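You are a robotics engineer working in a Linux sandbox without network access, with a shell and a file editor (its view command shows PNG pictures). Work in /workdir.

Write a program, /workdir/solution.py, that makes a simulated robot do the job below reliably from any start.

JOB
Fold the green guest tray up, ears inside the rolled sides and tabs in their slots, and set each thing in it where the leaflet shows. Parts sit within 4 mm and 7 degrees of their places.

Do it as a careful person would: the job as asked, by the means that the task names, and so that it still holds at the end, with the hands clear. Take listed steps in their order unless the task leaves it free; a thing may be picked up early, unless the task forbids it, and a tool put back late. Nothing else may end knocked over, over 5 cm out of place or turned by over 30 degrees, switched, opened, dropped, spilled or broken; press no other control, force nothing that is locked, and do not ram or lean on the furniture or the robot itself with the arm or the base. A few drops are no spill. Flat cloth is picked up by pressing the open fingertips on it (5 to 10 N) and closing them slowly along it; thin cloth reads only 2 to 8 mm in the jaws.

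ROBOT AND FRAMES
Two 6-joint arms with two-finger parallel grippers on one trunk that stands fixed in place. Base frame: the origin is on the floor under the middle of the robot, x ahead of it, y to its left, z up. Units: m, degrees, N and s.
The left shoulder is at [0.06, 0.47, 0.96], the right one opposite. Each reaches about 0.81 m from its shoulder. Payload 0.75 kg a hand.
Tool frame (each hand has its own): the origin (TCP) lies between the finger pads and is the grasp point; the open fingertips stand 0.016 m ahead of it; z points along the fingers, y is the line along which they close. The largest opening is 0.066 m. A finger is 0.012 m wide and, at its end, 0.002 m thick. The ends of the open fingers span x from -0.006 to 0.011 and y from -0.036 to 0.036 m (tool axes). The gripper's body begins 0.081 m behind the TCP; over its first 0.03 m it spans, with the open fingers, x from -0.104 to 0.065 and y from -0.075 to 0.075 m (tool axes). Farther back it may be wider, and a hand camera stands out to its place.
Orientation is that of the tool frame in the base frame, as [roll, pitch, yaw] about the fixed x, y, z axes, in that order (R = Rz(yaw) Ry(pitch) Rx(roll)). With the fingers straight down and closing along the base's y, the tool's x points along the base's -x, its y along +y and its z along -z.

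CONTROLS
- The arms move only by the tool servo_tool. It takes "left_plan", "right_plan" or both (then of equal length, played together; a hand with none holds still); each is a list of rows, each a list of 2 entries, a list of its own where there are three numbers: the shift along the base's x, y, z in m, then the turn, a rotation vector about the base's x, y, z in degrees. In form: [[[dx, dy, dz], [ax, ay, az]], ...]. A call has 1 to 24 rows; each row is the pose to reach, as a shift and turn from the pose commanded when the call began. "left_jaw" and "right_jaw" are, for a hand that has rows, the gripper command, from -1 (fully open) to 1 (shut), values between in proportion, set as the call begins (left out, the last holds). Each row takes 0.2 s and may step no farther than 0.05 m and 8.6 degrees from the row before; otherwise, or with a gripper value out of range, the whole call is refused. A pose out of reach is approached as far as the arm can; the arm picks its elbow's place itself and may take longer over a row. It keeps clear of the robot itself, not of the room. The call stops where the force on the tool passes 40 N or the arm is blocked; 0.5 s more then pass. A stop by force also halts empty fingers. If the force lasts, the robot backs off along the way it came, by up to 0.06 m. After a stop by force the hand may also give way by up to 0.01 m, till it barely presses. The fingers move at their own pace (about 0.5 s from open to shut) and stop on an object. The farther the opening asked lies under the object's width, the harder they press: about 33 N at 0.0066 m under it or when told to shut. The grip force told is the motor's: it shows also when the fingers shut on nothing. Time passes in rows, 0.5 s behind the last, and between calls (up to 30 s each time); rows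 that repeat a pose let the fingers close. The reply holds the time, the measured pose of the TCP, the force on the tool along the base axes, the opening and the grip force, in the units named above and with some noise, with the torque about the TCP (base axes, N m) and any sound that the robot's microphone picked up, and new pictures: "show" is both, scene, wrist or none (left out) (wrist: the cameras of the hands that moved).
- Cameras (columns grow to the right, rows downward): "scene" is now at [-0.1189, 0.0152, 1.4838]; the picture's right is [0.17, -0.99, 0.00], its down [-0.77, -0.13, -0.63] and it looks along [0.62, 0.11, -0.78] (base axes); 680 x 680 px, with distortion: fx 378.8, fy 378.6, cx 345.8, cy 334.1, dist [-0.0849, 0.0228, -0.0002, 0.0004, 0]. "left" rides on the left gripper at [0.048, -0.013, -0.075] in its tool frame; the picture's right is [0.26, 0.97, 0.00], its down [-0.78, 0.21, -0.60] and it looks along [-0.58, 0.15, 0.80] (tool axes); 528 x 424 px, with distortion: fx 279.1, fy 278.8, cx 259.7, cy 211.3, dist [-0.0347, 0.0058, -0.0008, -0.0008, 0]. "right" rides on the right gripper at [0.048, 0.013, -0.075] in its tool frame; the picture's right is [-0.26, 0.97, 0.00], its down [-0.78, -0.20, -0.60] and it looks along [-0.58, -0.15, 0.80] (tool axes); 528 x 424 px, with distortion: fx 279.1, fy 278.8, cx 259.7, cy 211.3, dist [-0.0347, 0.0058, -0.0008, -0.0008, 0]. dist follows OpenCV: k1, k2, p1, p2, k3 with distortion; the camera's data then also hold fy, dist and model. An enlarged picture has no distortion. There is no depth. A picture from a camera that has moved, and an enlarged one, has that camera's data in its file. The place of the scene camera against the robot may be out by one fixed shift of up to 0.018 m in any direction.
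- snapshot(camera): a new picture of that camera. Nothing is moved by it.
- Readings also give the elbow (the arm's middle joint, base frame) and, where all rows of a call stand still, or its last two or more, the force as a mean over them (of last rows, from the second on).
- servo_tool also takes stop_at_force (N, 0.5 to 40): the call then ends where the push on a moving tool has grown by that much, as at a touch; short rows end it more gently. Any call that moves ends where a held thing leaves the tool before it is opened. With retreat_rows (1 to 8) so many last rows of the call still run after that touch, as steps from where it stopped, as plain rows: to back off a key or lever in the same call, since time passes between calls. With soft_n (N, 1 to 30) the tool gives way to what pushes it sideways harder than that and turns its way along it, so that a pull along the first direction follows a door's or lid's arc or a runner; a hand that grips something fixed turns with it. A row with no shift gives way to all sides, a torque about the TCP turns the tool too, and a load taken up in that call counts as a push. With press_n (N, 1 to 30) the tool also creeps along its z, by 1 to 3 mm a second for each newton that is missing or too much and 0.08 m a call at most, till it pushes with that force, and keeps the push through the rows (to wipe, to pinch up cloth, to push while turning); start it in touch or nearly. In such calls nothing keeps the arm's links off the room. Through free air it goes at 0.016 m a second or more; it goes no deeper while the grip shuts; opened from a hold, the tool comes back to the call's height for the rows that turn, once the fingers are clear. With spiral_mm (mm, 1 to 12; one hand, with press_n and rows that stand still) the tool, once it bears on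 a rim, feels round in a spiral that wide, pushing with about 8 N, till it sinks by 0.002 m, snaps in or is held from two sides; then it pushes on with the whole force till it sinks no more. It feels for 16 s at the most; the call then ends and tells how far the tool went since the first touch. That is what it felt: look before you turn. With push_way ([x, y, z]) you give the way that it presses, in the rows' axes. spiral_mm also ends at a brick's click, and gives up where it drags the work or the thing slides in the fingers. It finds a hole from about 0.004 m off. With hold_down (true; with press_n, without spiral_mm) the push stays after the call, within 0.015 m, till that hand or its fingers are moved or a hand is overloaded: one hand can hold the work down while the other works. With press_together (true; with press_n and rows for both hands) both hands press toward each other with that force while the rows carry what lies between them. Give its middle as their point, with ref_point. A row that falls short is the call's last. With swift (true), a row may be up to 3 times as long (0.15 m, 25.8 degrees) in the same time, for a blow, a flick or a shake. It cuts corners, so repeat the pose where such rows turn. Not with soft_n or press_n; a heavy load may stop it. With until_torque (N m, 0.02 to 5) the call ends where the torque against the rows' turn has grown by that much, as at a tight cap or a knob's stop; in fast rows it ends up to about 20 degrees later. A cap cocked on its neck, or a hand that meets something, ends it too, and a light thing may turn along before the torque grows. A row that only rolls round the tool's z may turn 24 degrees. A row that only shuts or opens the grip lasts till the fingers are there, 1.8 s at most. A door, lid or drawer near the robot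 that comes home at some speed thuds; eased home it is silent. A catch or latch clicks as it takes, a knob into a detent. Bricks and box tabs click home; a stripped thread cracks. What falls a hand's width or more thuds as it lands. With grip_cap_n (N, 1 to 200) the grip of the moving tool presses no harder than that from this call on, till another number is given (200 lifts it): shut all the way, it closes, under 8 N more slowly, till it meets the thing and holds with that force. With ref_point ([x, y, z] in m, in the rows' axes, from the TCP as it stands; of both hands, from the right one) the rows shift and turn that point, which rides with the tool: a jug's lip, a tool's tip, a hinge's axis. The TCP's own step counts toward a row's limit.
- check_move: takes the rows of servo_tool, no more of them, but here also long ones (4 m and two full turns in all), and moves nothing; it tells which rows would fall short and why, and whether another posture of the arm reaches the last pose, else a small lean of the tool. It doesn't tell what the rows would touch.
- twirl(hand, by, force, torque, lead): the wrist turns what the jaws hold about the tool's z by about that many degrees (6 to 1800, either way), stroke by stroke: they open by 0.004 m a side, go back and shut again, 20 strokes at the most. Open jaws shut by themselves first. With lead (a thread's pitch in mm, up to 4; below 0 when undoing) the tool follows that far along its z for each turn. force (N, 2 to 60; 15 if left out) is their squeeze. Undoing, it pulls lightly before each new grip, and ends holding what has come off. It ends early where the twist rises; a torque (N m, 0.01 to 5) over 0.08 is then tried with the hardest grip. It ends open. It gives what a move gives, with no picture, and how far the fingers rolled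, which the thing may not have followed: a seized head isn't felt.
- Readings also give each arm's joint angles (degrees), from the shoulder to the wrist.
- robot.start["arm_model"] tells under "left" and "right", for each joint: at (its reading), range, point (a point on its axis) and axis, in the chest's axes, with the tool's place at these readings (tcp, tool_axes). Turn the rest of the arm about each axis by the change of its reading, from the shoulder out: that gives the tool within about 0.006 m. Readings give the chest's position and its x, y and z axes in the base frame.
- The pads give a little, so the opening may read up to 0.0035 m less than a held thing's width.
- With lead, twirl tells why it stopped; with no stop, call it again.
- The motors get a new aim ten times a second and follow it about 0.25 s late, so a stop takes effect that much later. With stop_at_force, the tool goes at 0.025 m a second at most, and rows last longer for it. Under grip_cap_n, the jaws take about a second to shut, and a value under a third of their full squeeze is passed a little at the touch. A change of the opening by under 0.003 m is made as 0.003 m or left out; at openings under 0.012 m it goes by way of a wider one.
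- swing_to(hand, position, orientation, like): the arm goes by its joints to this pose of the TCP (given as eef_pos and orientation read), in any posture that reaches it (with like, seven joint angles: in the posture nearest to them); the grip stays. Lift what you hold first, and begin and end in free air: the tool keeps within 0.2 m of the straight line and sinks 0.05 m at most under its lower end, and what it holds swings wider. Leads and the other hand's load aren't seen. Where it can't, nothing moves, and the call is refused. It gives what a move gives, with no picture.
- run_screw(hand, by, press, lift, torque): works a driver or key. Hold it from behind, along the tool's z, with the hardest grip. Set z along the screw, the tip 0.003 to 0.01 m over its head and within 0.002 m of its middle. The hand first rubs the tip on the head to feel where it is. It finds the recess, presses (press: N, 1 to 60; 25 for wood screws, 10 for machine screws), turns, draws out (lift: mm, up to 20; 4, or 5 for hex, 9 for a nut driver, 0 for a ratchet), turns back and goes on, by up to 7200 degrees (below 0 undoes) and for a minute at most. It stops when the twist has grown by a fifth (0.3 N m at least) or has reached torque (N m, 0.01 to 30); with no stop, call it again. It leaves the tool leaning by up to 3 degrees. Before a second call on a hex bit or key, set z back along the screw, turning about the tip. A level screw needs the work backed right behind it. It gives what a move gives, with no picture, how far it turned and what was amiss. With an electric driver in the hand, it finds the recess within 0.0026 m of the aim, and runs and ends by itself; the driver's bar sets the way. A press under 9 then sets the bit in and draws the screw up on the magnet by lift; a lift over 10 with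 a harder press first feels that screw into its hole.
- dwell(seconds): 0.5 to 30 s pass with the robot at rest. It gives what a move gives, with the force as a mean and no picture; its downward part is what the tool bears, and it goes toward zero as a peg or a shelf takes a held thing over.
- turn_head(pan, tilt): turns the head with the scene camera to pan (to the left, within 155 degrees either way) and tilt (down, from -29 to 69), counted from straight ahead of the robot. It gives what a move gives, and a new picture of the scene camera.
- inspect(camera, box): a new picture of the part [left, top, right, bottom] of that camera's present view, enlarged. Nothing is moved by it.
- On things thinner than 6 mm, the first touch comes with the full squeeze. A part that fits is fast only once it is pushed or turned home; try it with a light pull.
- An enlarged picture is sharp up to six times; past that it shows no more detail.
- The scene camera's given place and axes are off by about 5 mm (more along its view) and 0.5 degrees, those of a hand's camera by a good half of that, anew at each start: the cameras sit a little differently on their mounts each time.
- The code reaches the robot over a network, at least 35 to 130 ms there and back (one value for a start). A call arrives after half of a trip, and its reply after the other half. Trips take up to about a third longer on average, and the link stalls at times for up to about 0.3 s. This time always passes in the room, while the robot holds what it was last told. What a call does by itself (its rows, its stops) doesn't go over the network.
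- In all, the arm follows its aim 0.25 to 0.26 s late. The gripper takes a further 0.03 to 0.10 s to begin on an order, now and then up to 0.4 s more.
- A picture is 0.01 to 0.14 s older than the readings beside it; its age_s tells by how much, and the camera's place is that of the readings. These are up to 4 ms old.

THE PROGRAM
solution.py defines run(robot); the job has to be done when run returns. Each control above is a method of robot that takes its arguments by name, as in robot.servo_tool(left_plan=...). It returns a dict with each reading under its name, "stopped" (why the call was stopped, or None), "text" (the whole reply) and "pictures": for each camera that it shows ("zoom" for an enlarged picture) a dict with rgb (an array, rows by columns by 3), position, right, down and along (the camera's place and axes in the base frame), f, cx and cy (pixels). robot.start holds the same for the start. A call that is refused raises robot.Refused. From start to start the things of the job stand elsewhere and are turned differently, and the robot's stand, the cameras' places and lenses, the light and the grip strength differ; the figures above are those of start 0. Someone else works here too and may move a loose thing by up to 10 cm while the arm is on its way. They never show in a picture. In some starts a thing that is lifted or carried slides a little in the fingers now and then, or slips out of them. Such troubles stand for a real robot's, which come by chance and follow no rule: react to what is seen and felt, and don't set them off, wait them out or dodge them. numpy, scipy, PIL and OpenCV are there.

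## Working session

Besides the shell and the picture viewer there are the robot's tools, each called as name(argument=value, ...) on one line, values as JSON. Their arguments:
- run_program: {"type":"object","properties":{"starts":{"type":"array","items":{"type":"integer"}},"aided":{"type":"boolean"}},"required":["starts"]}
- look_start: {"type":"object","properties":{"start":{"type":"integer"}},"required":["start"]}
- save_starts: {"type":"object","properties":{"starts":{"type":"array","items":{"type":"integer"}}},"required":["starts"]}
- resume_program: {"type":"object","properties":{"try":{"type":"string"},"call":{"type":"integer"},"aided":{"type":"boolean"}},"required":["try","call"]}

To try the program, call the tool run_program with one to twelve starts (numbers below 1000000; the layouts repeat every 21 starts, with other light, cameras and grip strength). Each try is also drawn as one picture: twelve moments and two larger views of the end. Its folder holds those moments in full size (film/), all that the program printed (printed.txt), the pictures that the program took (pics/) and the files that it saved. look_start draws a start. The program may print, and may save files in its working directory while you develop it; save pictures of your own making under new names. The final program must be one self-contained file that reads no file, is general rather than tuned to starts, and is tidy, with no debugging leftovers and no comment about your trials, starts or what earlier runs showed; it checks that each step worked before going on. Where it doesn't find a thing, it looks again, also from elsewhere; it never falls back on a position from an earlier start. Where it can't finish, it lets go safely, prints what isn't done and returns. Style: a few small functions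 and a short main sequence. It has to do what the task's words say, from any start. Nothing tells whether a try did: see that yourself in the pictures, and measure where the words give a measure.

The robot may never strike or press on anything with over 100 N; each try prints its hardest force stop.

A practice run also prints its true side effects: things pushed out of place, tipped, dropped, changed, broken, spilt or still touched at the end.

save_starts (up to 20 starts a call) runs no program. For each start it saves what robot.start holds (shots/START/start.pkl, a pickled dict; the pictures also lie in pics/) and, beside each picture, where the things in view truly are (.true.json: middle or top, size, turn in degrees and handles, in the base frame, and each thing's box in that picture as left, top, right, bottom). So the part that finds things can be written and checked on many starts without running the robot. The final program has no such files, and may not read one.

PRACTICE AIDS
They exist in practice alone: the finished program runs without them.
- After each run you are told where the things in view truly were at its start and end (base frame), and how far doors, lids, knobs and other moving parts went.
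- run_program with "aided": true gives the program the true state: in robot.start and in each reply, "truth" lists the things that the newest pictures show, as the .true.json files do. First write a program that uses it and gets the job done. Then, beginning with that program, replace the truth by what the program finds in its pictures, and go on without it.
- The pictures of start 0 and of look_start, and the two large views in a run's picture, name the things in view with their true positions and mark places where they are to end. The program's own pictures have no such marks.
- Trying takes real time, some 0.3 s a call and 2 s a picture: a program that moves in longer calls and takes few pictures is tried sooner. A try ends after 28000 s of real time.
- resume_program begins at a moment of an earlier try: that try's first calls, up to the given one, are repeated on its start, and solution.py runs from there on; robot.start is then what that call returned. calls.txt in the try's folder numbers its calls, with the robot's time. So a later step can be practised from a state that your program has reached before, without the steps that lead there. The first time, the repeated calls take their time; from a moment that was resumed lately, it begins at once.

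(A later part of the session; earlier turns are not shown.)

run_program(starts=[22,21,31,33,35,37,39,40], aided=true)

```text
start 22: the program ran to its end; ended at 1540 s after 641 calls; force stops 0; side effects: none; picture: runs/069_start22/film.png
truly, at the start (base frame, m): green guest tray middle [0.485, 0.152, 0.741], turned -77.0 degrees; mouthwash middle [0.588, -0.129, 0.776], turned -104.0 degrees; hand lotion middle [0.577, 0.352, 0.776], turned -33.0 degrees; guest soap middle [0.398, 0.375, 0.751], turned 139.0 degrees; cotton pad box middle [0.467, -0.155, 0.752], turned -108.0 degrees; lip balm tin middle [0.487, 0.361, 0.751], turned -159.0 degrees; green guest tray left inner wall middle [0.444, 0.32, 0.741], turned to -0.0 degrees (shut 90.0, open 0.0); green guest tray left wall top middle [0.45, 0.298, 0.741], turned to -0.0 degrees (shut 90.0, open 0.0); green guest tray left front ear middle [0.382, 0.258, 0.741], turned to -0.0 degrees (shut 90.0, open 0.0); green guest tray left outer wall middle [0.455, 0.275, 0.741], turned to -0.0 degrees (shut 90.0, open 0.0); small trim ring middle [0.422, 0.469, 0.754], turned -90.0 degrees; green guest tray left back ear middle [0.529, 0.293, 0.741], turned to 0.0 degrees (shut 90.0, open 0.0); small flush button middle [0.422, 0.542, 0.761], turned -90.0 degrees; green guest tray front wall middle [0.41, 0.134, 0.741], turned to -0.0 degrees (shut 90.0, open 0.0); cover plate middle [0.546, 0.531, 0.767], turned -90.0 degrees; green guest tray back wall middle [0.56, 0.17, 0.741], turned to -0.0 degrees (shut 90.0, open 0.0)
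truly, at the end (base frame, m): green guest tray middle [0.421, 0.069, 0.741], turned -91.0 degrees; mouthwash middle [0.452, 0.125, 0.778], turned -59.0 degrees; hand lotion middle [0.45, 0.071, 0.778], turned 87.0 degrees; guest soap middle [0.397, 0.113, 0.753], turned 89.0 degrees; cotton pad box middle [0.393, 0.028, 0.754], turned -92.0 degrees; lip balm tin middle [0.447, 0.014, 0.752], turned -55.0 degrees; small trim ring middle [0.422, 0.469, 0.754], turned -90.0 degrees; small flush button middle [0.422, 0.542, 0.761], turned -90.0 degrees; large flush button middle [0.422, 0.615, 0.761], turned -90.0 degrees; cover plate middle [0.546, 0.531, 0.767], turned -90.0 degrees; green guest tray left wall top middle [0.424, 0.173, 0.783], turned to 88.5 degrees (shut 90.0, open 0.0); green guest tray left front ear middle [0.392, 0.174, 0.761], turned to 89.5 degrees (shut 90.0, open 0.0); green guest tray left outer wall middle [0.424, 0.175, 0.762], turned to 89.4 degrees (shut 90.0, open 0.0); green guest tray left inner wall middle [0.424, 0.171, 0.763], turned to 91.4 degrees (shut 90.0, open 0.0); back plate middle [0.522, 0.765, 0.769], turned -90.0 degrees; green guest tray front wall middle [0.365, 0.071, 0.762], turned to 89.7 degrees (shut 90.0, open 0.0)
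truly, parts that move: green guest tray left inner wall turns from 90 (shut) to 0 (open) degrees: -0 at the start, -0 to 108.8 on the way, 91.4 at the end; green guest tray left wall top turns from 90 (shut) to 0 (open) degrees: -0 at the start, -0 to 102.3 on the way, 88.5 at the end; green guest tray left front ear turns from 90 (shut) to 0 (open) degrees: -0 at the start, -43.2 to 165.6 on the way, 89.5 at the end; green guest tray left outer wall turns from 90 (shut) to 0 (open) degrees: -0 at the start, -0.1 to 90 on the way, 89.4 at the end; green guest tray left back ear turns from 90 (shut) to 0 (open) degrees: 0 at the start, -29.1 to 165.2 on the way, 89.5 at the end; green guest tray front wall turns from 90 (shut) to 0 (open) degrees: -0 at the start, -0 to 152.8 on the way, 89.7 at the end; green guest tray back wall turns from 90 (shut) to 0 (open) degrees: -0 at the start, -0 to 150 on the way, 89.4 at the end; green guest tray right front ear turns from 90 (shut) to 0 (open) degrees: -0 at the start, -43.2 to 164.2 on the way, 89.5 at the end

start 21: the program ran to its end; ended at 1531 s after 625 calls; force stops 0; side effects: none; picture: runs/069_start21/film.png
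truly, at the start (base frame, m): green guest tray middle [0.501, 0.098, 0.741], turned -87.0 degrees; mouthwash middle [0.408, -0.202, 0.776], turned 123.0 degrees; hand lotion middle [0.691, 0.339, 0.776], turned 162.0 degrees; guest soap middle [0.434, 0.325, 0.751], turned -99.0 degrees; cotton pad box middle [0.506, -0.201, 0.752], turned -158.0 degrees; lip balm tin middle [0.567, 0.317, 0.75], turned -67.0 degrees; green guest tray left front ear middle [0.419, 0.221, 0.741], turned to -0.0 degrees (shut 90.0, open 0.0); green guest tray left inner wall middle [0.492, 0.271, 0.741], turned to -0.0 degrees (shut 90.0, open 0.0); green guest tray left wall top middle [0.493, 0.248, 0.741], turned to -0.0 degrees (shut 90.0, open 0.0); green guest tray left outer wall middle [0.495, 0.225, 0.741], turned to 0.0 degrees (shut 90.0, open 0.0); small trim ring middle [0.422, 0.419, 0.754], turned -90.0 degrees; green guest tray right front ear middle [0.433, -0.033, 0.741], turned to 0.0 degrees (shut 90.0, open 0.0); green guest tray front wall middle [0.424, 0.094, 0.741], turned to -0.0 degrees (shut 90.0, open 0.0); green guest tray left back ear middle [0.57, 0.229, 0.741], turned to 0.0 degrees (shut 90.0, open 0.0); small flush button middle [0.422, 0.492, 0.761], turned -90.0 degrees; cover plate middle [0.546, 0.481, 0.767], turned -90.0 degrees
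truly, at the end (base frame, m): green guest tray middle [0.424, 0.023, 0.741], turned -88.0 degrees; mouthwash middle [0.448, 0.08, 0.778], turned 125.0 degrees; hand lotion middle [0.451, 0.023, 0.778], turned 148.0 degrees; guest soap middle [0.395, 0.065, 0.753], turned -88.0 degrees; cotton pad box middle [0.399, -0.02, 0.754], turned -88.0 degrees; lip balm tin middle [0.452, -0.033, 0.752], turned 24.0 degrees; small flush button middle [0.422, 0.492, 0.761], turned -90.0 degrees; small trim ring middle [0.422, 0.419, 0.754], turned -90.0 degrees; large flush button middle [0.422, 0.565, 0.761], turned -90.0 degrees; cover plate middle [0.546, 0.481, 0.767], turned -90.0 degrees; green guest tray left wall top middle [0.421, 0.126, 0.783], turned to 89.1 degrees (shut 90.0, open 0.0); green guest tray left front ear middle [0.388, 0.125, 0.761], turned to 89.5 degrees (shut 90.0, open 0.0); back plate middle [0.522, 0.715, 0.769], turned -90.0 degrees; green guest tray left outer wall middle [0.42, 0.129, 0.762], turned to 89.4 degrees (shut 90.0, open 0.0); green guest tray left inner wall middle [0.421, 0.124, 0.763], turned to 90.8 degrees (shut 90.0, open 0.0); flush plate board middle [0.552, 0.705, 0.749], turned -90.0 degrees
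truly, parts that move: green guest tray left front ear turns from 90 (shut) to 0 (open) degrees: -0 at the start, -24.1 to 165.2 on the way, 89.5 at the end; green guest tray left inner wall turns from 90 (shut) to 0 (open) degrees: -0 at the start, -0 to 108 on the way, 90.8 at the end; green guest tray left wall top turns from 90 (shut) to 0 (open) degrees: -0 at the start, -0 to 101.4 on the way, 89.1 at the end; green guest tray left outer wall turns from 90 (shut) to 0 (open) degrees: 0 at the start, 0 to 90 on the way, 89.4 at the end; green guest tray right front ear turns from 90 (shut) to 0 (open) degrees: 0 at the start, -24.1 to 164.9 on the way, 89.5 at the end; green guest tray front wall turns from 90 (shut) to 0 (open) degrees: -0 at the start, -0 to 147.3 on the way, 89.9 at the end; green guest tray left back ear turns from 90 (shut) to 0 (open) degrees: 0 at the start, -16.7 to 167 on the way, 89.5 at the end; green guest tray back wall turns from 90 (shut) to 0 (open) degrees: -0 at the start, -0 to 144.8 on the way, 90.5 at the end

start 31: the program ran to its end; ended at 381 s after 169 calls; force stops 0; side effects: none; picture: runs/069_start31/film.png
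truly, at the start (base frame, m): green guest tray middle [0.485, 0.009, 0.741], turned -66.0 degrees; mouthwash middle [0.537, -0.22, 0.776], turned 176.0 degrees; hand lotion middle [0.71, 0.264, 0.776], turned -88.0 degrees; guest soap middle [0.623, 0.284, 0.751], turned 167.0 degrees; cotton pad box middle [0.427, -0.216, 0.752], turned 108.0 degrees; lip balm tin middle [0.548, 0.26, 0.75], turned -78.0 degrees; green guest tray right front ear middle [0.468, -0.138, 0.741], turned to 0.0 degrees (shut 90.0, open 0.0); green guest tray front wall middle [0.415, -0.023, 0.741], turned to -0.0 degrees (shut 90.0, open 0.0); green guest tray left front ear middle [0.365, 0.095, 0.741], turned to -0.0 degrees (shut 90.0, open 0.0); green guest tray left inner wall middle [0.415, 0.167, 0.741], turned to -0.0 degrees (shut 90.0, open 0.0); green guest tray left wall top middle [0.424, 0.146, 0.741], turned to -0.0 degrees (shut 90.0, open 0.0); green guest tray left outer wall middle [0.434, 0.125, 0.741], turned to 0.0 degrees (shut 90.0, open 0.0); green guest tray right outer wall middle [0.537, -0.107, 0.741], turned to 0.0 degrees (shut 90.0, open 0.0); green guest tray right wall top middle [0.546, -0.129, 0.741], turned to -0.0 degrees (shut 90.0, open 0.0); green guest tray right inner wall middle [0.555, -0.15, 0.741], turned to -0.0 degrees (shut 90.0, open 0.0); green guest tray left back ear middle [0.503, 0.156, 0.741], turned to 0.0 degrees (shut 90.0, open 0.0)
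truly, at the end (base frame, m): green guest tray middle [0.485, 0.009, 0.741], turned -66.0 degrees; mouthwash middle [0.537, -0.22, 0.776], turned 176.0 degrees; hand lotion middle [0.71, 0.264, 0.776], turned -88.0 degrees; guest soap middle [0.623, 0.284, 0.751], turned 167.0 degrees; cotton pad box middle [0.427, -0.216, 0.752], turned 108.0 degrees; lip balm tin middle [0.548, 0.26, 0.75], turned -78.0 degrees; small flush button middle [0.422, 0.442, 0.761], turned -90.0 degrees; small trim ring middle [0.422, 0.369, 0.754], turned -90.0 degrees; large flush button middle [0.422, 0.515, 0.761], turned -90.0 degrees; cover plate middle [0.546, 0.431, 0.767], turned -90.0 degrees; green guest tray left inner wall middle [0.415, 0.167, 0.741], turned to -0.0 degrees (shut 90.0, open 0.0); green guest tray left wall top middle [0.424, 0.146, 0.741], turned to -0.0 degrees (shut 90.0, open 0.0); green guest tray left outer wall middle [0.434, 0.125, 0.741], turned to 0.0 degrees (shut 90.0, open 0.0); green guest tray left back ear middle [0.503, 0.156, 0.741], turned to 0.0 degrees (shut 90.0, open 0.0); green guest tray left front ear middle [0.365, 0.095, 0.741], turned to -0.0 degrees (shut 90.0, open 0.0); back plate middle [0.522, 0.665, 0.769], turned -90.0 degrees
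truly, parts that move: green guest tray right front ear turns from 90 (shut) to 0 (open) degrees: 0 at the start, 0 to 0 on the way, 0 at the end; green guest tray front wall turns from 90 (shut) to 0 (open) degrees: -0 at the start, -0 to -0 on the way, -0 at the end; green guest tray left front ear turns from 90 (shut) to 0 (open) degrees: -0 at the start, -0 to -0 on the way, -0 at the end; green guest tray left inner wall turns from 90 (shut) to 0 (open) degrees: -0 at the start, -0 to -0 on the way, -0 at the end; green guest tray left wall top turns from 90 (shut) to 0 (open) degrees: -0 at the start, -0 to -0 on the way, -0 at the end; green guest tray left outer wall turns from 90 (shut) to 0 (open) degrees: 0 at the start, 0 to 0 on the way, 0 at the end; green guest tray right outer wall turns from 90 (shut) to 0 (open) degrees: 0 at the start, 0 to 0 on the way, 0 at the end; green guest tray right wall top turns from 90 (shut) to 0 (open) degrees: -0 at the start, -0 to -0 on the way, -0 at the end

start 33: the program ran to its end; ended at 1622 s after 671 calls; force stops 0; side effects: none; picture: runs/069_start33/film.png
truly, at the start (base frame, m): green guest tray middle [0.506, 0.007, 0.741], turned -107.0 degrees; mouthwash middle [0.478, -0.241, 0.776], turned -27.0 degrees; hand lotion middle [0.576, 0.253, 0.776], turned 131.0 degrees; guest soap middle [0.43, 0.268, 0.751], turned 90.0 degrees; cotton pad box middle [0.398, -0.233, 0.752], turned 81.0 degrees; lip balm tin middle [0.508, 0.265, 0.75], turned 153.0 degrees; green guest tray right inner wall middle [0.456, -0.159, 0.741], turned to -0.0 degrees (shut 90.0, open 0.0); green guest tray right front ear middle [0.397, -0.093, 0.741], turned to 0.0 degrees (shut 90.0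, open 0.0); green guest tray right wall top middle [0.462, -0.137, 0.741], turned to -0.0 degrees (shut 90.0, open 0.0); green guest tray right outer wall middle [0.469, -0.115, 0.741], turned to 0.0 degrees (shut 90.0, open 0.0); green guest tray right back ear middle [0.541, -0.137, 0.741], turned to -0.0 degrees (shut 90.0, open 0.0); green guest tray left front ear middle [0.47, 0.15, 0.741], turned to -0.0 degrees (shut 90.0, open 0.0); green guest tray front wall middle [0.432, 0.029, 0.741], turned to -0.0 degrees (shut 90.0, open 0.0); small trim ring middle [0.422, 0.369, 0.754], turned -90.0 degrees; green guest tray left wall top middle [0.549, 0.15, 0.741], turned to -0.0 degrees (shut 90.0, open 0.0); green guest tray left outer wall middle [0.542, 0.128, 0.741], turned to 0.0 degrees (shut 90.0, open 0.0)
truly, at the end (base frame, m): green guest tray middle [0.415, 0.015, 0.741], turned -86.0 degrees; mouthwash middle [0.44, 0.074, 0.778], turned -129.0 degrees; hand lotion middle [0.443, 0.017, 0.778], turned -135.0 degrees; guest soap middle [0.387, 0.056, 0.753], turned 94.0 degrees; cotton pad box middle [0.391, -0.027, 0.754], turned 94.0 degrees; lip balm tin middle [0.444, -0.035, 0.752], turned -174.0 degrees; small flush button middle [0.422, 0.442, 0.761], turned -90.0 degrees; large flush button middle [0.422, 0.515, 0.761], turned -90.0 degrees; small trim ring middle [0.422, 0.369, 0.754], turned -90.0 degrees; cover plate middle [0.546, 0.431, 0.767], turned -90.0 degrees; back plate middle [0.522, 0.665, 0.769], turned -90.0 degrees; flush plate board middle [0.552, 0.655, 0.749], turned -90.0 degrees; green guest tray left wall top middle [0.407, 0.119, 0.783], turned to 88.3 degrees (shut 90.0, open 0.0); flush plate leaflet middle [0.684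, 0.595, 0.897], turned -90.0 degrees; green guest tray left front ear middle [0.376, 0.116, 0.761], turned to 89.5 degrees (shut 90.0, open 0.0); green guest tray left outer wall middle [0.407, 0.121, 0.762], turned to 89.4 degrees (shut 90.0, open 0.0)
truly, parts that move: green guest tray right inner wall turns from 90 (shut) to 0 (open) degrees: -0 at the start, -0 to 102.7 on the way, 91.5 at the end; green guest tray right front ear turns from 90 (shut) to 0 (open) degrees: 0 at the start, -48.3 to 164.5 on the way, 89.5 at the end; green guest tray right wall top turns from 90 (shut) to 0 (open) degrees: -0 at the start, -0 to 101 on the way, 88.9 at the end; green guest tray right outer wall turns from 90 (shut) to 0 (open) degrees: 0 at the start, 0 to 90 on the way, 89.4 at the end; green guest tray right back ear turns from 90 (shut) to 0 (open) degrees: -0 at the start, -13.4 to 170 on the way, 89.5 at the end; green guest tray left front ear turns from 90 (shut) to 0 (open) degrees: -0 at the start, -48.3 to 162.6 on the way, 89.5 at the end; green guest tray front wall turns from 90 (shut) to 0 (open) degrees: -0 at the start, -0 to 154 on the way, 89.9 at the end; green guest tray left wall top turns from 90 (shut) to 0 (open) degrees: -0 at the start, -0 to 102 on the way, 88.3 at the end

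start 35: the program ran to its end; ended at 1502 s after 611 calls; force stops 0; side effects: none; picture: runs/069_start35/film.png
truly, at the start (base frame, m): green guest tray middle [0.479, -0.08, 0.741], turned -108.0 degrees; mouthwash middle [0.558, -0.302, 0.776], turned 148.0 degrees; hand lotion middle [0.614, 0.209, 0.776], turned -52.0 degrees; guest soap middle [0.441, 0.215, 0.751], turned 58.0 degrees; cotton pad box middle [0.414, -0.302, 0.752], turned 88.0 degrees; lip balm tin middle [0.53, 0.195, 0.75], turned -156.0 degrees; green guest tray right front ear middle [0.368, -0.178, 0.741], turned to 0.0 degrees (shut 90.0, open 0.0); green guest tray left front ear middle [0.447, 0.064, 0.741], turned to -0.0 degrees (shut 90.0, open 0.0); green guest tray right inner wall middle [0.425, -0.245, 0.741], turned to -0.0 degrees (shut 90.0, open 0.0); green guest tray right wall top middle [0.432, -0.223, 0.741], turned to -0.0 degrees (shut 90.0, open 0.0); green guest tray right outer wall middle [0.439, -0.201, 0.741], turned to 0.0 degrees (shut 90.0, open 0.0); green guest tray front wall middle [0.406, -0.056, 0.741], turned to -0.0 degrees (shut 90.0, open 0.0); green guest tray left outer wall middle [0.518, 0.04, 0.741], turned to 0.0 degrees (shut 90.0, open 0.0); green guest tray right back ear middle [0.511, -0.225, 0.741], turned to 0.0 degrees (shut 90.0, open 0.0); green guest tray left wall top middle [0.526, 0.063, 0.741], turned to -0.0 degrees (shut 90.0, open 0.0); green guest tray left inner wall middle [0.533, 0.084, 0.741], turned to -0.0 degrees (shut 90.0, open 0.0)
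truly, at the end (base frame, m): green guest tray middle [0.416, -0.039, 0.741], turned -89.0 degrees; mouthwash middle [0.442, 0.018, 0.778], turned -45.0 degrees; hand lotion middle [0.443, -0.039, 0.778], turned -21.0 degrees; guest soap middle [0.391, 0.002, 0.753], turned 90.0 degrees; cotton pad box middle [0.39, -0.082, 0.754], turned 90.0 degrees; lip balm tin middle [0.444, -0.096, 0.752], turned 175.0 degrees; large flush button middle [0.422, 0.465, 0.761], turned -90.0 degrees; small flush button middle [0.422, 0.392, 0.761], turned -90.0 degrees; small trim ring middle [0.422, 0.319, 0.754], turned -90.0 degrees; cover plate middle [0.546, 0.381, 0.767], turned -90.0 degrees; back plate middle [0.522, 0.615, 0.769], turned -90.0 degrees; flush plate board middle [0.552, 0.605, 0.749], turned -90.0 degrees; green guest tray right wall top middle [0.418, -0.143, 0.783], turned to 89.2 degrees (shut 90.0, open 0.0); flush plate leaflet middle [0.684, 0.545, 0.897], turned -90.0 degrees; green guest tray right outer wall middle [0.418, -0.145, 0.762], turned to 89.4 degrees (shut 90.0, open 0.0); green guest tray right inner wall middle [0.417, -0.14, 0.763], turned to 91.1 degrees (shut 90.0, open 0.0)
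truly, parts that move: green guest tray right front ear turns from 90 (shut) to 0 (open) degrees: 0 at the start, -44.3 to 163.2 on the way, 89.5 at the end; green guest tray left front ear turns from 90 (shut) to 0 (open) degrees: -0 at the start, -44.3 to 161 on the way, 89.5 at the end; green guest tray right inner wall turns from 90 (shut) to 0 (open) degrees: -0 at the start, -0 to 105.6 on the way, 91.1 at the end; green guest tray right wall top turns from 90 (shut) to 0 (open) degrees: -0 at the start, -0 to 101.1 on the way, 89.2 at the end; green guest tray right outer wall turns from 90 (shut) to 0 (open) degrees: 0 at the start, 0 to 89.7 on the way, 89.4 at the end; green guest tray front wall turns from 90 (shut) to 0 (open) degrees: -0 at the start, -0 to 153.1 on the way, 89.6 at the end; green guest tray left outer wall turns from 90 (shut) to 0 (open) degrees: 0 at the start, -0.1 to 89.7 on the way, 89.4 at the end; green guest tray right back ear turns from 90 (shut) to 0 (open) degrees: 0 at the start, -15 to 171.6 on the way, 89.5 at the end

start 37: the program ran to its end; ended at 1334 s after 528 calls; force stops 0; side effects: none; picture: runs/069_start37/film.png
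truly, at the start (base frame, m): green guest tray middle [0.455, 0.051, 0.741], turned -109.0 degrees; mouthwash middle [0.572, -0.256, 0.776], turned 169.0 degrees; hand lotion middle [0.5, 0.282, 0.776], turned 15.0 degrees; guest soap middle [0.359, 0.244, 0.751], turned -87.0 degrees; cotton pad box middle [0.399, -0.191, 0.752], turned -119.0 degrees; lip balm tin middle [0.565, 0.28, 0.75], turned 87.0 degrees; green guest tray right inner wall middle [0.398, -0.113, 0.741], turned to -0.0 degrees (shut 90.0, open 0.0); green guest tray right front ear middle [0.342, -0.044, 0.741], turned to 0.0 degrees (shut 90.0, open 0.0); green guest tray right wall top middle [0.406, -0.091, 0.741], turned to -0.0 degrees (shut 90.0, open 0.0); green guest tray right outer wall middle [0.413, -0.069, 0.741], turned to 0.0 degrees (shut 90.0, open 0.0); green guest tray right back ear middle [0.484, -0.094, 0.741], turned to 0.0 degrees (shut 90.0, open 0.0); green guest tray front wall middle [0.382, 0.076, 0.741], turned to -0.0 degrees (shut 90.0, open 0.0); green guest tray left front ear middle [0.425, 0.196, 0.741], turned to -0.0 degrees (shut 90.0, open 0.0); green guest tray left outer wall middle [0.496, 0.171, 0.741], turned to 0.0 degrees (shut 90.0, open 0.0); green guest tray left wall top middle [0.504, 0.193, 0.741], turned to -0.0 degrees (shut 90.0, open 0.0); guest tray leaflet middle [0.641, -0.001, 0.888], turned -90.0 degrees
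truly, at the end (base frame, m): green guest tray middle [0.387, -0.005, 0.741], turned -86.0 degrees; mouthwash middle [0.413, 0.052, 0.778], turned -127.0 degrees; hand lotion middle [0.415, -0.003, 0.778], turned 139.0 degrees; guest soap middle [0.358, 0.036, 0.753], turned -87.0 degrees; cotton pad box middle [0.367, -0.049, 0.754], turned -87.0 degrees; lip balm tin middle [0.418, -0.059, 0.752], turned -30.0 degrees; small flush button middle [0.372, 0.442, 0.761], turned -90.0 degrees; large flush button middle [0.372, 0.515, 0.761], turned -90.0 degrees; small trim ring middle [0.372, 0.369, 0.754], turned -90.0 degrees; cover plate middle [0.496, 0.431, 0.767], turned -90.0 degrees; back plate middle [0.472, 0.665, 0.769], turned -90.0 degrees; flush plate board middle [0.502, 0.655, 0.749], turned -90.0 degrees; flush plate leaflet middle [0.634, 0.595, 0.897], turned -90.0 degrees; green guest tray right wall top middle [0.394, -0.108, 0.783], turned to 88.9 degrees (shut 90.0, open 0.0); green guest tray right outer wall middle [0.394, -0.111, 0.762], turned to 89.4 degrees (shut 90.0, open 0.0); green guest tray left wall top middle [0.381, 0.099, 0.783], turned to 90.3 degrees (shut 90.0, open 0.0)
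truly, parts that move: green guest tray right inner wall turns from 90 (shut) to 0 (open) degrees: -0 at the start, -0 to 105.7 on the way, 91.5 at the end; green guest tray right front ear turns from 90 (shut) to 0 (open) degrees: 0 at the start, -35.5 to 162.9 on the way, 89.5 at the end; green guest tray right wall top turns from 90 (shut) to 0 (open) degrees: -0 at the start, -0 to 100.9 on the way, 88.9 at the end; green guest tray right outer wall turns from 90 (shut) to 0 (open) degrees: 0 at the start, 0 to 89.7 on the way, 89.4 at the end; green guest tray right back ear turns from 90 (shut) to 0 (open) degrees: 0 at the start, -23.5 to 167.9 on the way, 89.5 at the end; green guest tray front wall turns from 90 (shut) to 0 (open) degrees: -0 at the start, -0 to 151.1 on the way, 89.9 at the end; green guest tray left front ear turns from 90 (shut) to 0 (open) degrees: -0 at the start, -35.5 to 163.8 on the way, 89.5 at the end; green guest tray left outer wall turns from 90 (shut) to 0 (open) degrees: 0 at the start, 0 to 89.6 on the way, 89.4 at the end

start 39: the program ran to its end; ended at 1682 s after 679 calls; force stops 0; side effects: none; picture: runs/069_start39/film.png
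truly, at the start (base frame, m): green guest tray middle [0.481, -0.022, 0.741], turned -91.0 degrees; mouthwash middle [0.465, -0.301, 0.776], turned -108.0 degrees; hand lotion middle [0.375, 0.244, 0.776], turned 14.0 degrees; guest soap middle [0.552, 0.215, 0.751], turned -70.0 degrees; cotton pad box middle [0.632, -0.303, 0.752], turned 19.0 degrees; lip balm tin middle [0.653, 0.236, 0.75], turned 98.0 degrees; green guest tray left front ear middle [0.407, 0.106, 0.741], turned to -0.0 degrees (shut 90.0, open 0.0); green guest tray left inner wall middle [0.483, 0.151, 0.741], turned to -0.0 degrees (shut 90.0, open 0.0); green guest tray left wall top middle [0.483, 0.128, 0.741], turned to -0.0 degrees (shut 90.0, open 0.0); green guest tray left outer wall middle [0.483, 0.105, 0.741], turned to 0.0 degrees (shut 90.0, open 0.0); small trim ring middle [0.422, 0.319, 0.754], turned -90.0 degrees; green guest tray front wall middle [0.404, -0.021, 0.741], turned to -0.0 degrees (shut 90.0, open 0.0); green guest tray left back ear middle [0.558, 0.105, 0.741], turned to 0.0 degrees (shut 90.0, open 0.0); small flush button middle [0.422, 0.392, 0.761], turned -90.0 degrees; green guest tray right front ear middle [0.404, -0.148, 0.741], turned to 0.0 degrees (shut 90.0, open 0.0); green guest tray right inner wall middle [0.479, -0.195, 0.741], turned to -0.0 degrees (shut 90.0, open 0.0)
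truly, at the end (base frame, m): green guest tray middle [0.423, -0.027, 0.741], turned -90.0 degrees; mouthwash middle [0.452, 0.03, 0.778], turned 27.0 degrees; hand lotion middle [0.451, -0.024, 0.778], turned 150.0 degrees; guest soap middle [0.397, 0.016, 0.753], turned -89.0 degrees; cotton pad box middle [0.397, -0.067, 0.754], turned -89.0 degrees; lip balm tin middle [0.448, -0.08, 0.752], turned 135.0 degrees; large flush button middle [0.422, 0.465, 0.761], turned -90.0 degrees; small flush button middle [0.422, 0.392, 0.761], turned -90.0 degrees; small trim ring middle [0.422, 0.319, 0.754], turned -90.0 degrees; cover plate middle [0.546, 0.381, 0.767], turned -90.0 degrees; back plate middle [0.522, 0.615, 0.769], turned -90.0 degrees; flush plate board middle [0.552, 0.605, 0.749], turned -90.0 degrees; green guest tray right wall top middle [0.424, -0.13, 0.783], turned to 89.5 degrees (shut 90.0, open 0.0); green guest tray right front ear middle [0.391, -0.13, 0.761], turned to 89.5 degrees (shut 90.0, open 0.0); flush plate leaflet middle [0.684, 0.545, 0.897], turned -90.0 degrees; green guest tray right outer wall middle [0.424, -0.133, 0.762], turned to 89.4 degrees (shut 90.0, open 0.0)
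truly, parts that move: green guest tray left front ear turns from 90 (shut) to 0 (open) degrees: -0 at the start, -21.2 to 161.1 on the way, 89.5 at the end; green guest tray left inner wall turns from 90 (shut) to 0 (open) degrees: -0 at the start, -0 to 107.1 on the way, 90.3 at the end; green guest tray left wall top turns from 90 (shut) to 0 (open) degrees: -0 at the start, -0 to 101 on the way, 89.5 at the end; green guest tray left outer wall turns from 90 (shut) to 0 (open) degrees: 0 at the start, 0 to 89.7 on the way, 89.4 at the end; green guest tray front wall turns from 90 (shut) to 0 (open) degrees: -0 at the start, -0 to 146.2 on the way, 89.4 at the end; green guest tray left back ear turns from 90 (shut) to 0 (open) degrees: 0 at the start, -25.6 to 169.8 on the way, 89.5 at the end; green guest tray right front ear turns from 90 (shut) to 0 (open) degrees: 0 at the start, -21.2 to 161.5 on the way, 89.5 at the end; green guest tray right inner wall turns from 90 (shut) to 0 (open) degrees: -0 at the start, -0 to 106 on the way, 90.9 at the end

start 40: the program ran to its end; ended at 1606 s after 664 calls; force stops 0; side effects: none; picture: runs/069_start40/film.png
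truly, at the start (base frame, m): green guest tray middle [0.448, -0.127, 0.741], turned -87.0 degrees; mouthwash middle [0.637, -0.348, 0.776], turned -114.0 degrees; hand lotion middle [0.636, 0.172, 0.776], turned -46.0 degrees; guest soap middle [0.356, 0.155, 0.751], turned 94.0 degrees; cotton pad box middle [0.43, -0.36, 0.752], turned 4.0 degrees; lip balm tin middle [0.46, 0.163, 0.75], turned 5.0 degrees; green guest tray left front ear middle [0.367, -0.004, 0.741], turned to -0.0 degrees (shut 90.0, open 0.0); green guest tray right front ear middle [0.379, -0.258, 0.741], turned to 0.0 degrees (shut 90.0, open 0.0); green guest tray left inner wall middle [0.441, 0.046, 0.741], turned to -0.0 degrees (shut 90.0, open 0.0); green guest tray left wall top middle [0.442, 0.023, 0.741], turned to -0.0 degrees (shut 90.0, open 0.0); green guest tray left outer wall middle [0.443, -0.001, 0.741], turned to 0.0 degrees (shut 90.0, open 0.0); green guest tray right inner wall middle [0.456, -0.3, 0.741], turned to -0.0 degrees (shut 90.0, open 0.0); green guest tray right wall top middle [0.455, -0.278, 0.741], turned to -0.0 degrees (shut 90.0, open 0.0); green guest tray right outer wall middle [0.454, -0.254, 0.741], turned to 0.0 degrees (shut 90.0, open 0.0); green guest tray left back ear middle [0.518, 0.003, 0.741], turned to 0.0 degrees (shut 90.0, open 0.0); green guest tray front wall middle [0.371, -0.131, 0.741], turned to -0.0 degrees (shut 90.0, open 0.0)
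truly, at the end (base frame, m): green guest tray middle [0.391, -0.088, 0.741], turned -91.0 degrees; mouthwash middle [0.428, -0.042, 0.78], turned -110.0 degrees; hand lotion middle [0.418, -0.089, 0.778], turned -92.0 degrees; guest soap middle [0.356, 0.155, 0.751], turned 94.0 degrees; cotton pad box middle [0.43, -0.36, 0.752], turned 4.0 degrees; lip balm tin middle [0.415, -0.141, 0.752], turned -146.0 degrees; green guest tray right wall top middle [0.39, -0.191, 0.783], turned to 89.3 degrees (shut 90.0, open 0.0); green guest tray right outer wall middle [0.39, -0.194, 0.762], turned to 89.4 degrees (shut 90.0, open 0.0); green guest tray right inner wall middle [0.39, -0.189, 0.763], turned to 91.2 degrees (shut 90.0, open 0.0); large flush button middle [0.372, 0.415, 0.761], turned -90.0 degrees; green guest tray front wall middle [0.335, -0.087, 0.762], turned to 89.7 degrees (shut 90.0, open 0.0); small flush button middle [0.372, 0.342, 0.761], turned -90.0 degrees; back plate middle [0.472, 0.565, 0.769], turned -90.0 degrees; green guest tray back wall middle [0.447, -0.088, 0.762], turned to 90.4 degrees (shut 90.0, open 0.0); cover plate middle [0.496, 0.331, 0.767], turned -90.0 degrees; flush plate board middle [0.502, 0.555, 0.749], turned -90.0 degrees
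truly, parts that move: green guest tray left front ear turns from 90 (shut) to 0 (open) degrees: -0 at the start, -27.7 to 164 on the way, 89.5 at the end; green guest tray right front ear turns from 90 (shut) to 0 (open) degrees: 0 at the start, -27.7 to 167.8 on the way, 89.5 at the end; green guest tray left inner wall turns from 90 (shut) to 0 (open) degrees: -0 at the start, -0 to 110 on the way, 89.9 at the end; green guest tray left wall top turns from 90 (shut) to 0 (open) degrees: -0 at the start, -0 to 100.9 on the way, 90 at the end; green guest tray left outer wall turns from 90 (shut) to 0 (open) degrees: 0 at the start, 0 to 90 on the way, 89.4 at the end; green guest tray right inner wall turns from 90 (shut) to 0 (open) degrees: -0 at the start, -0 to 108.5 on the way, 91.2 at the end; green guest tray right wall top turns from 90 (shut) to 0 (open) degrees: -0 at the start, -0 to 102.2 on the way, 89.3 at the end; green guest tray right outer wall turns from 90 (shut) to 0 (open) degrees: 0 at the start, 0 to 89.8 on the way, 89.4 at the end
```

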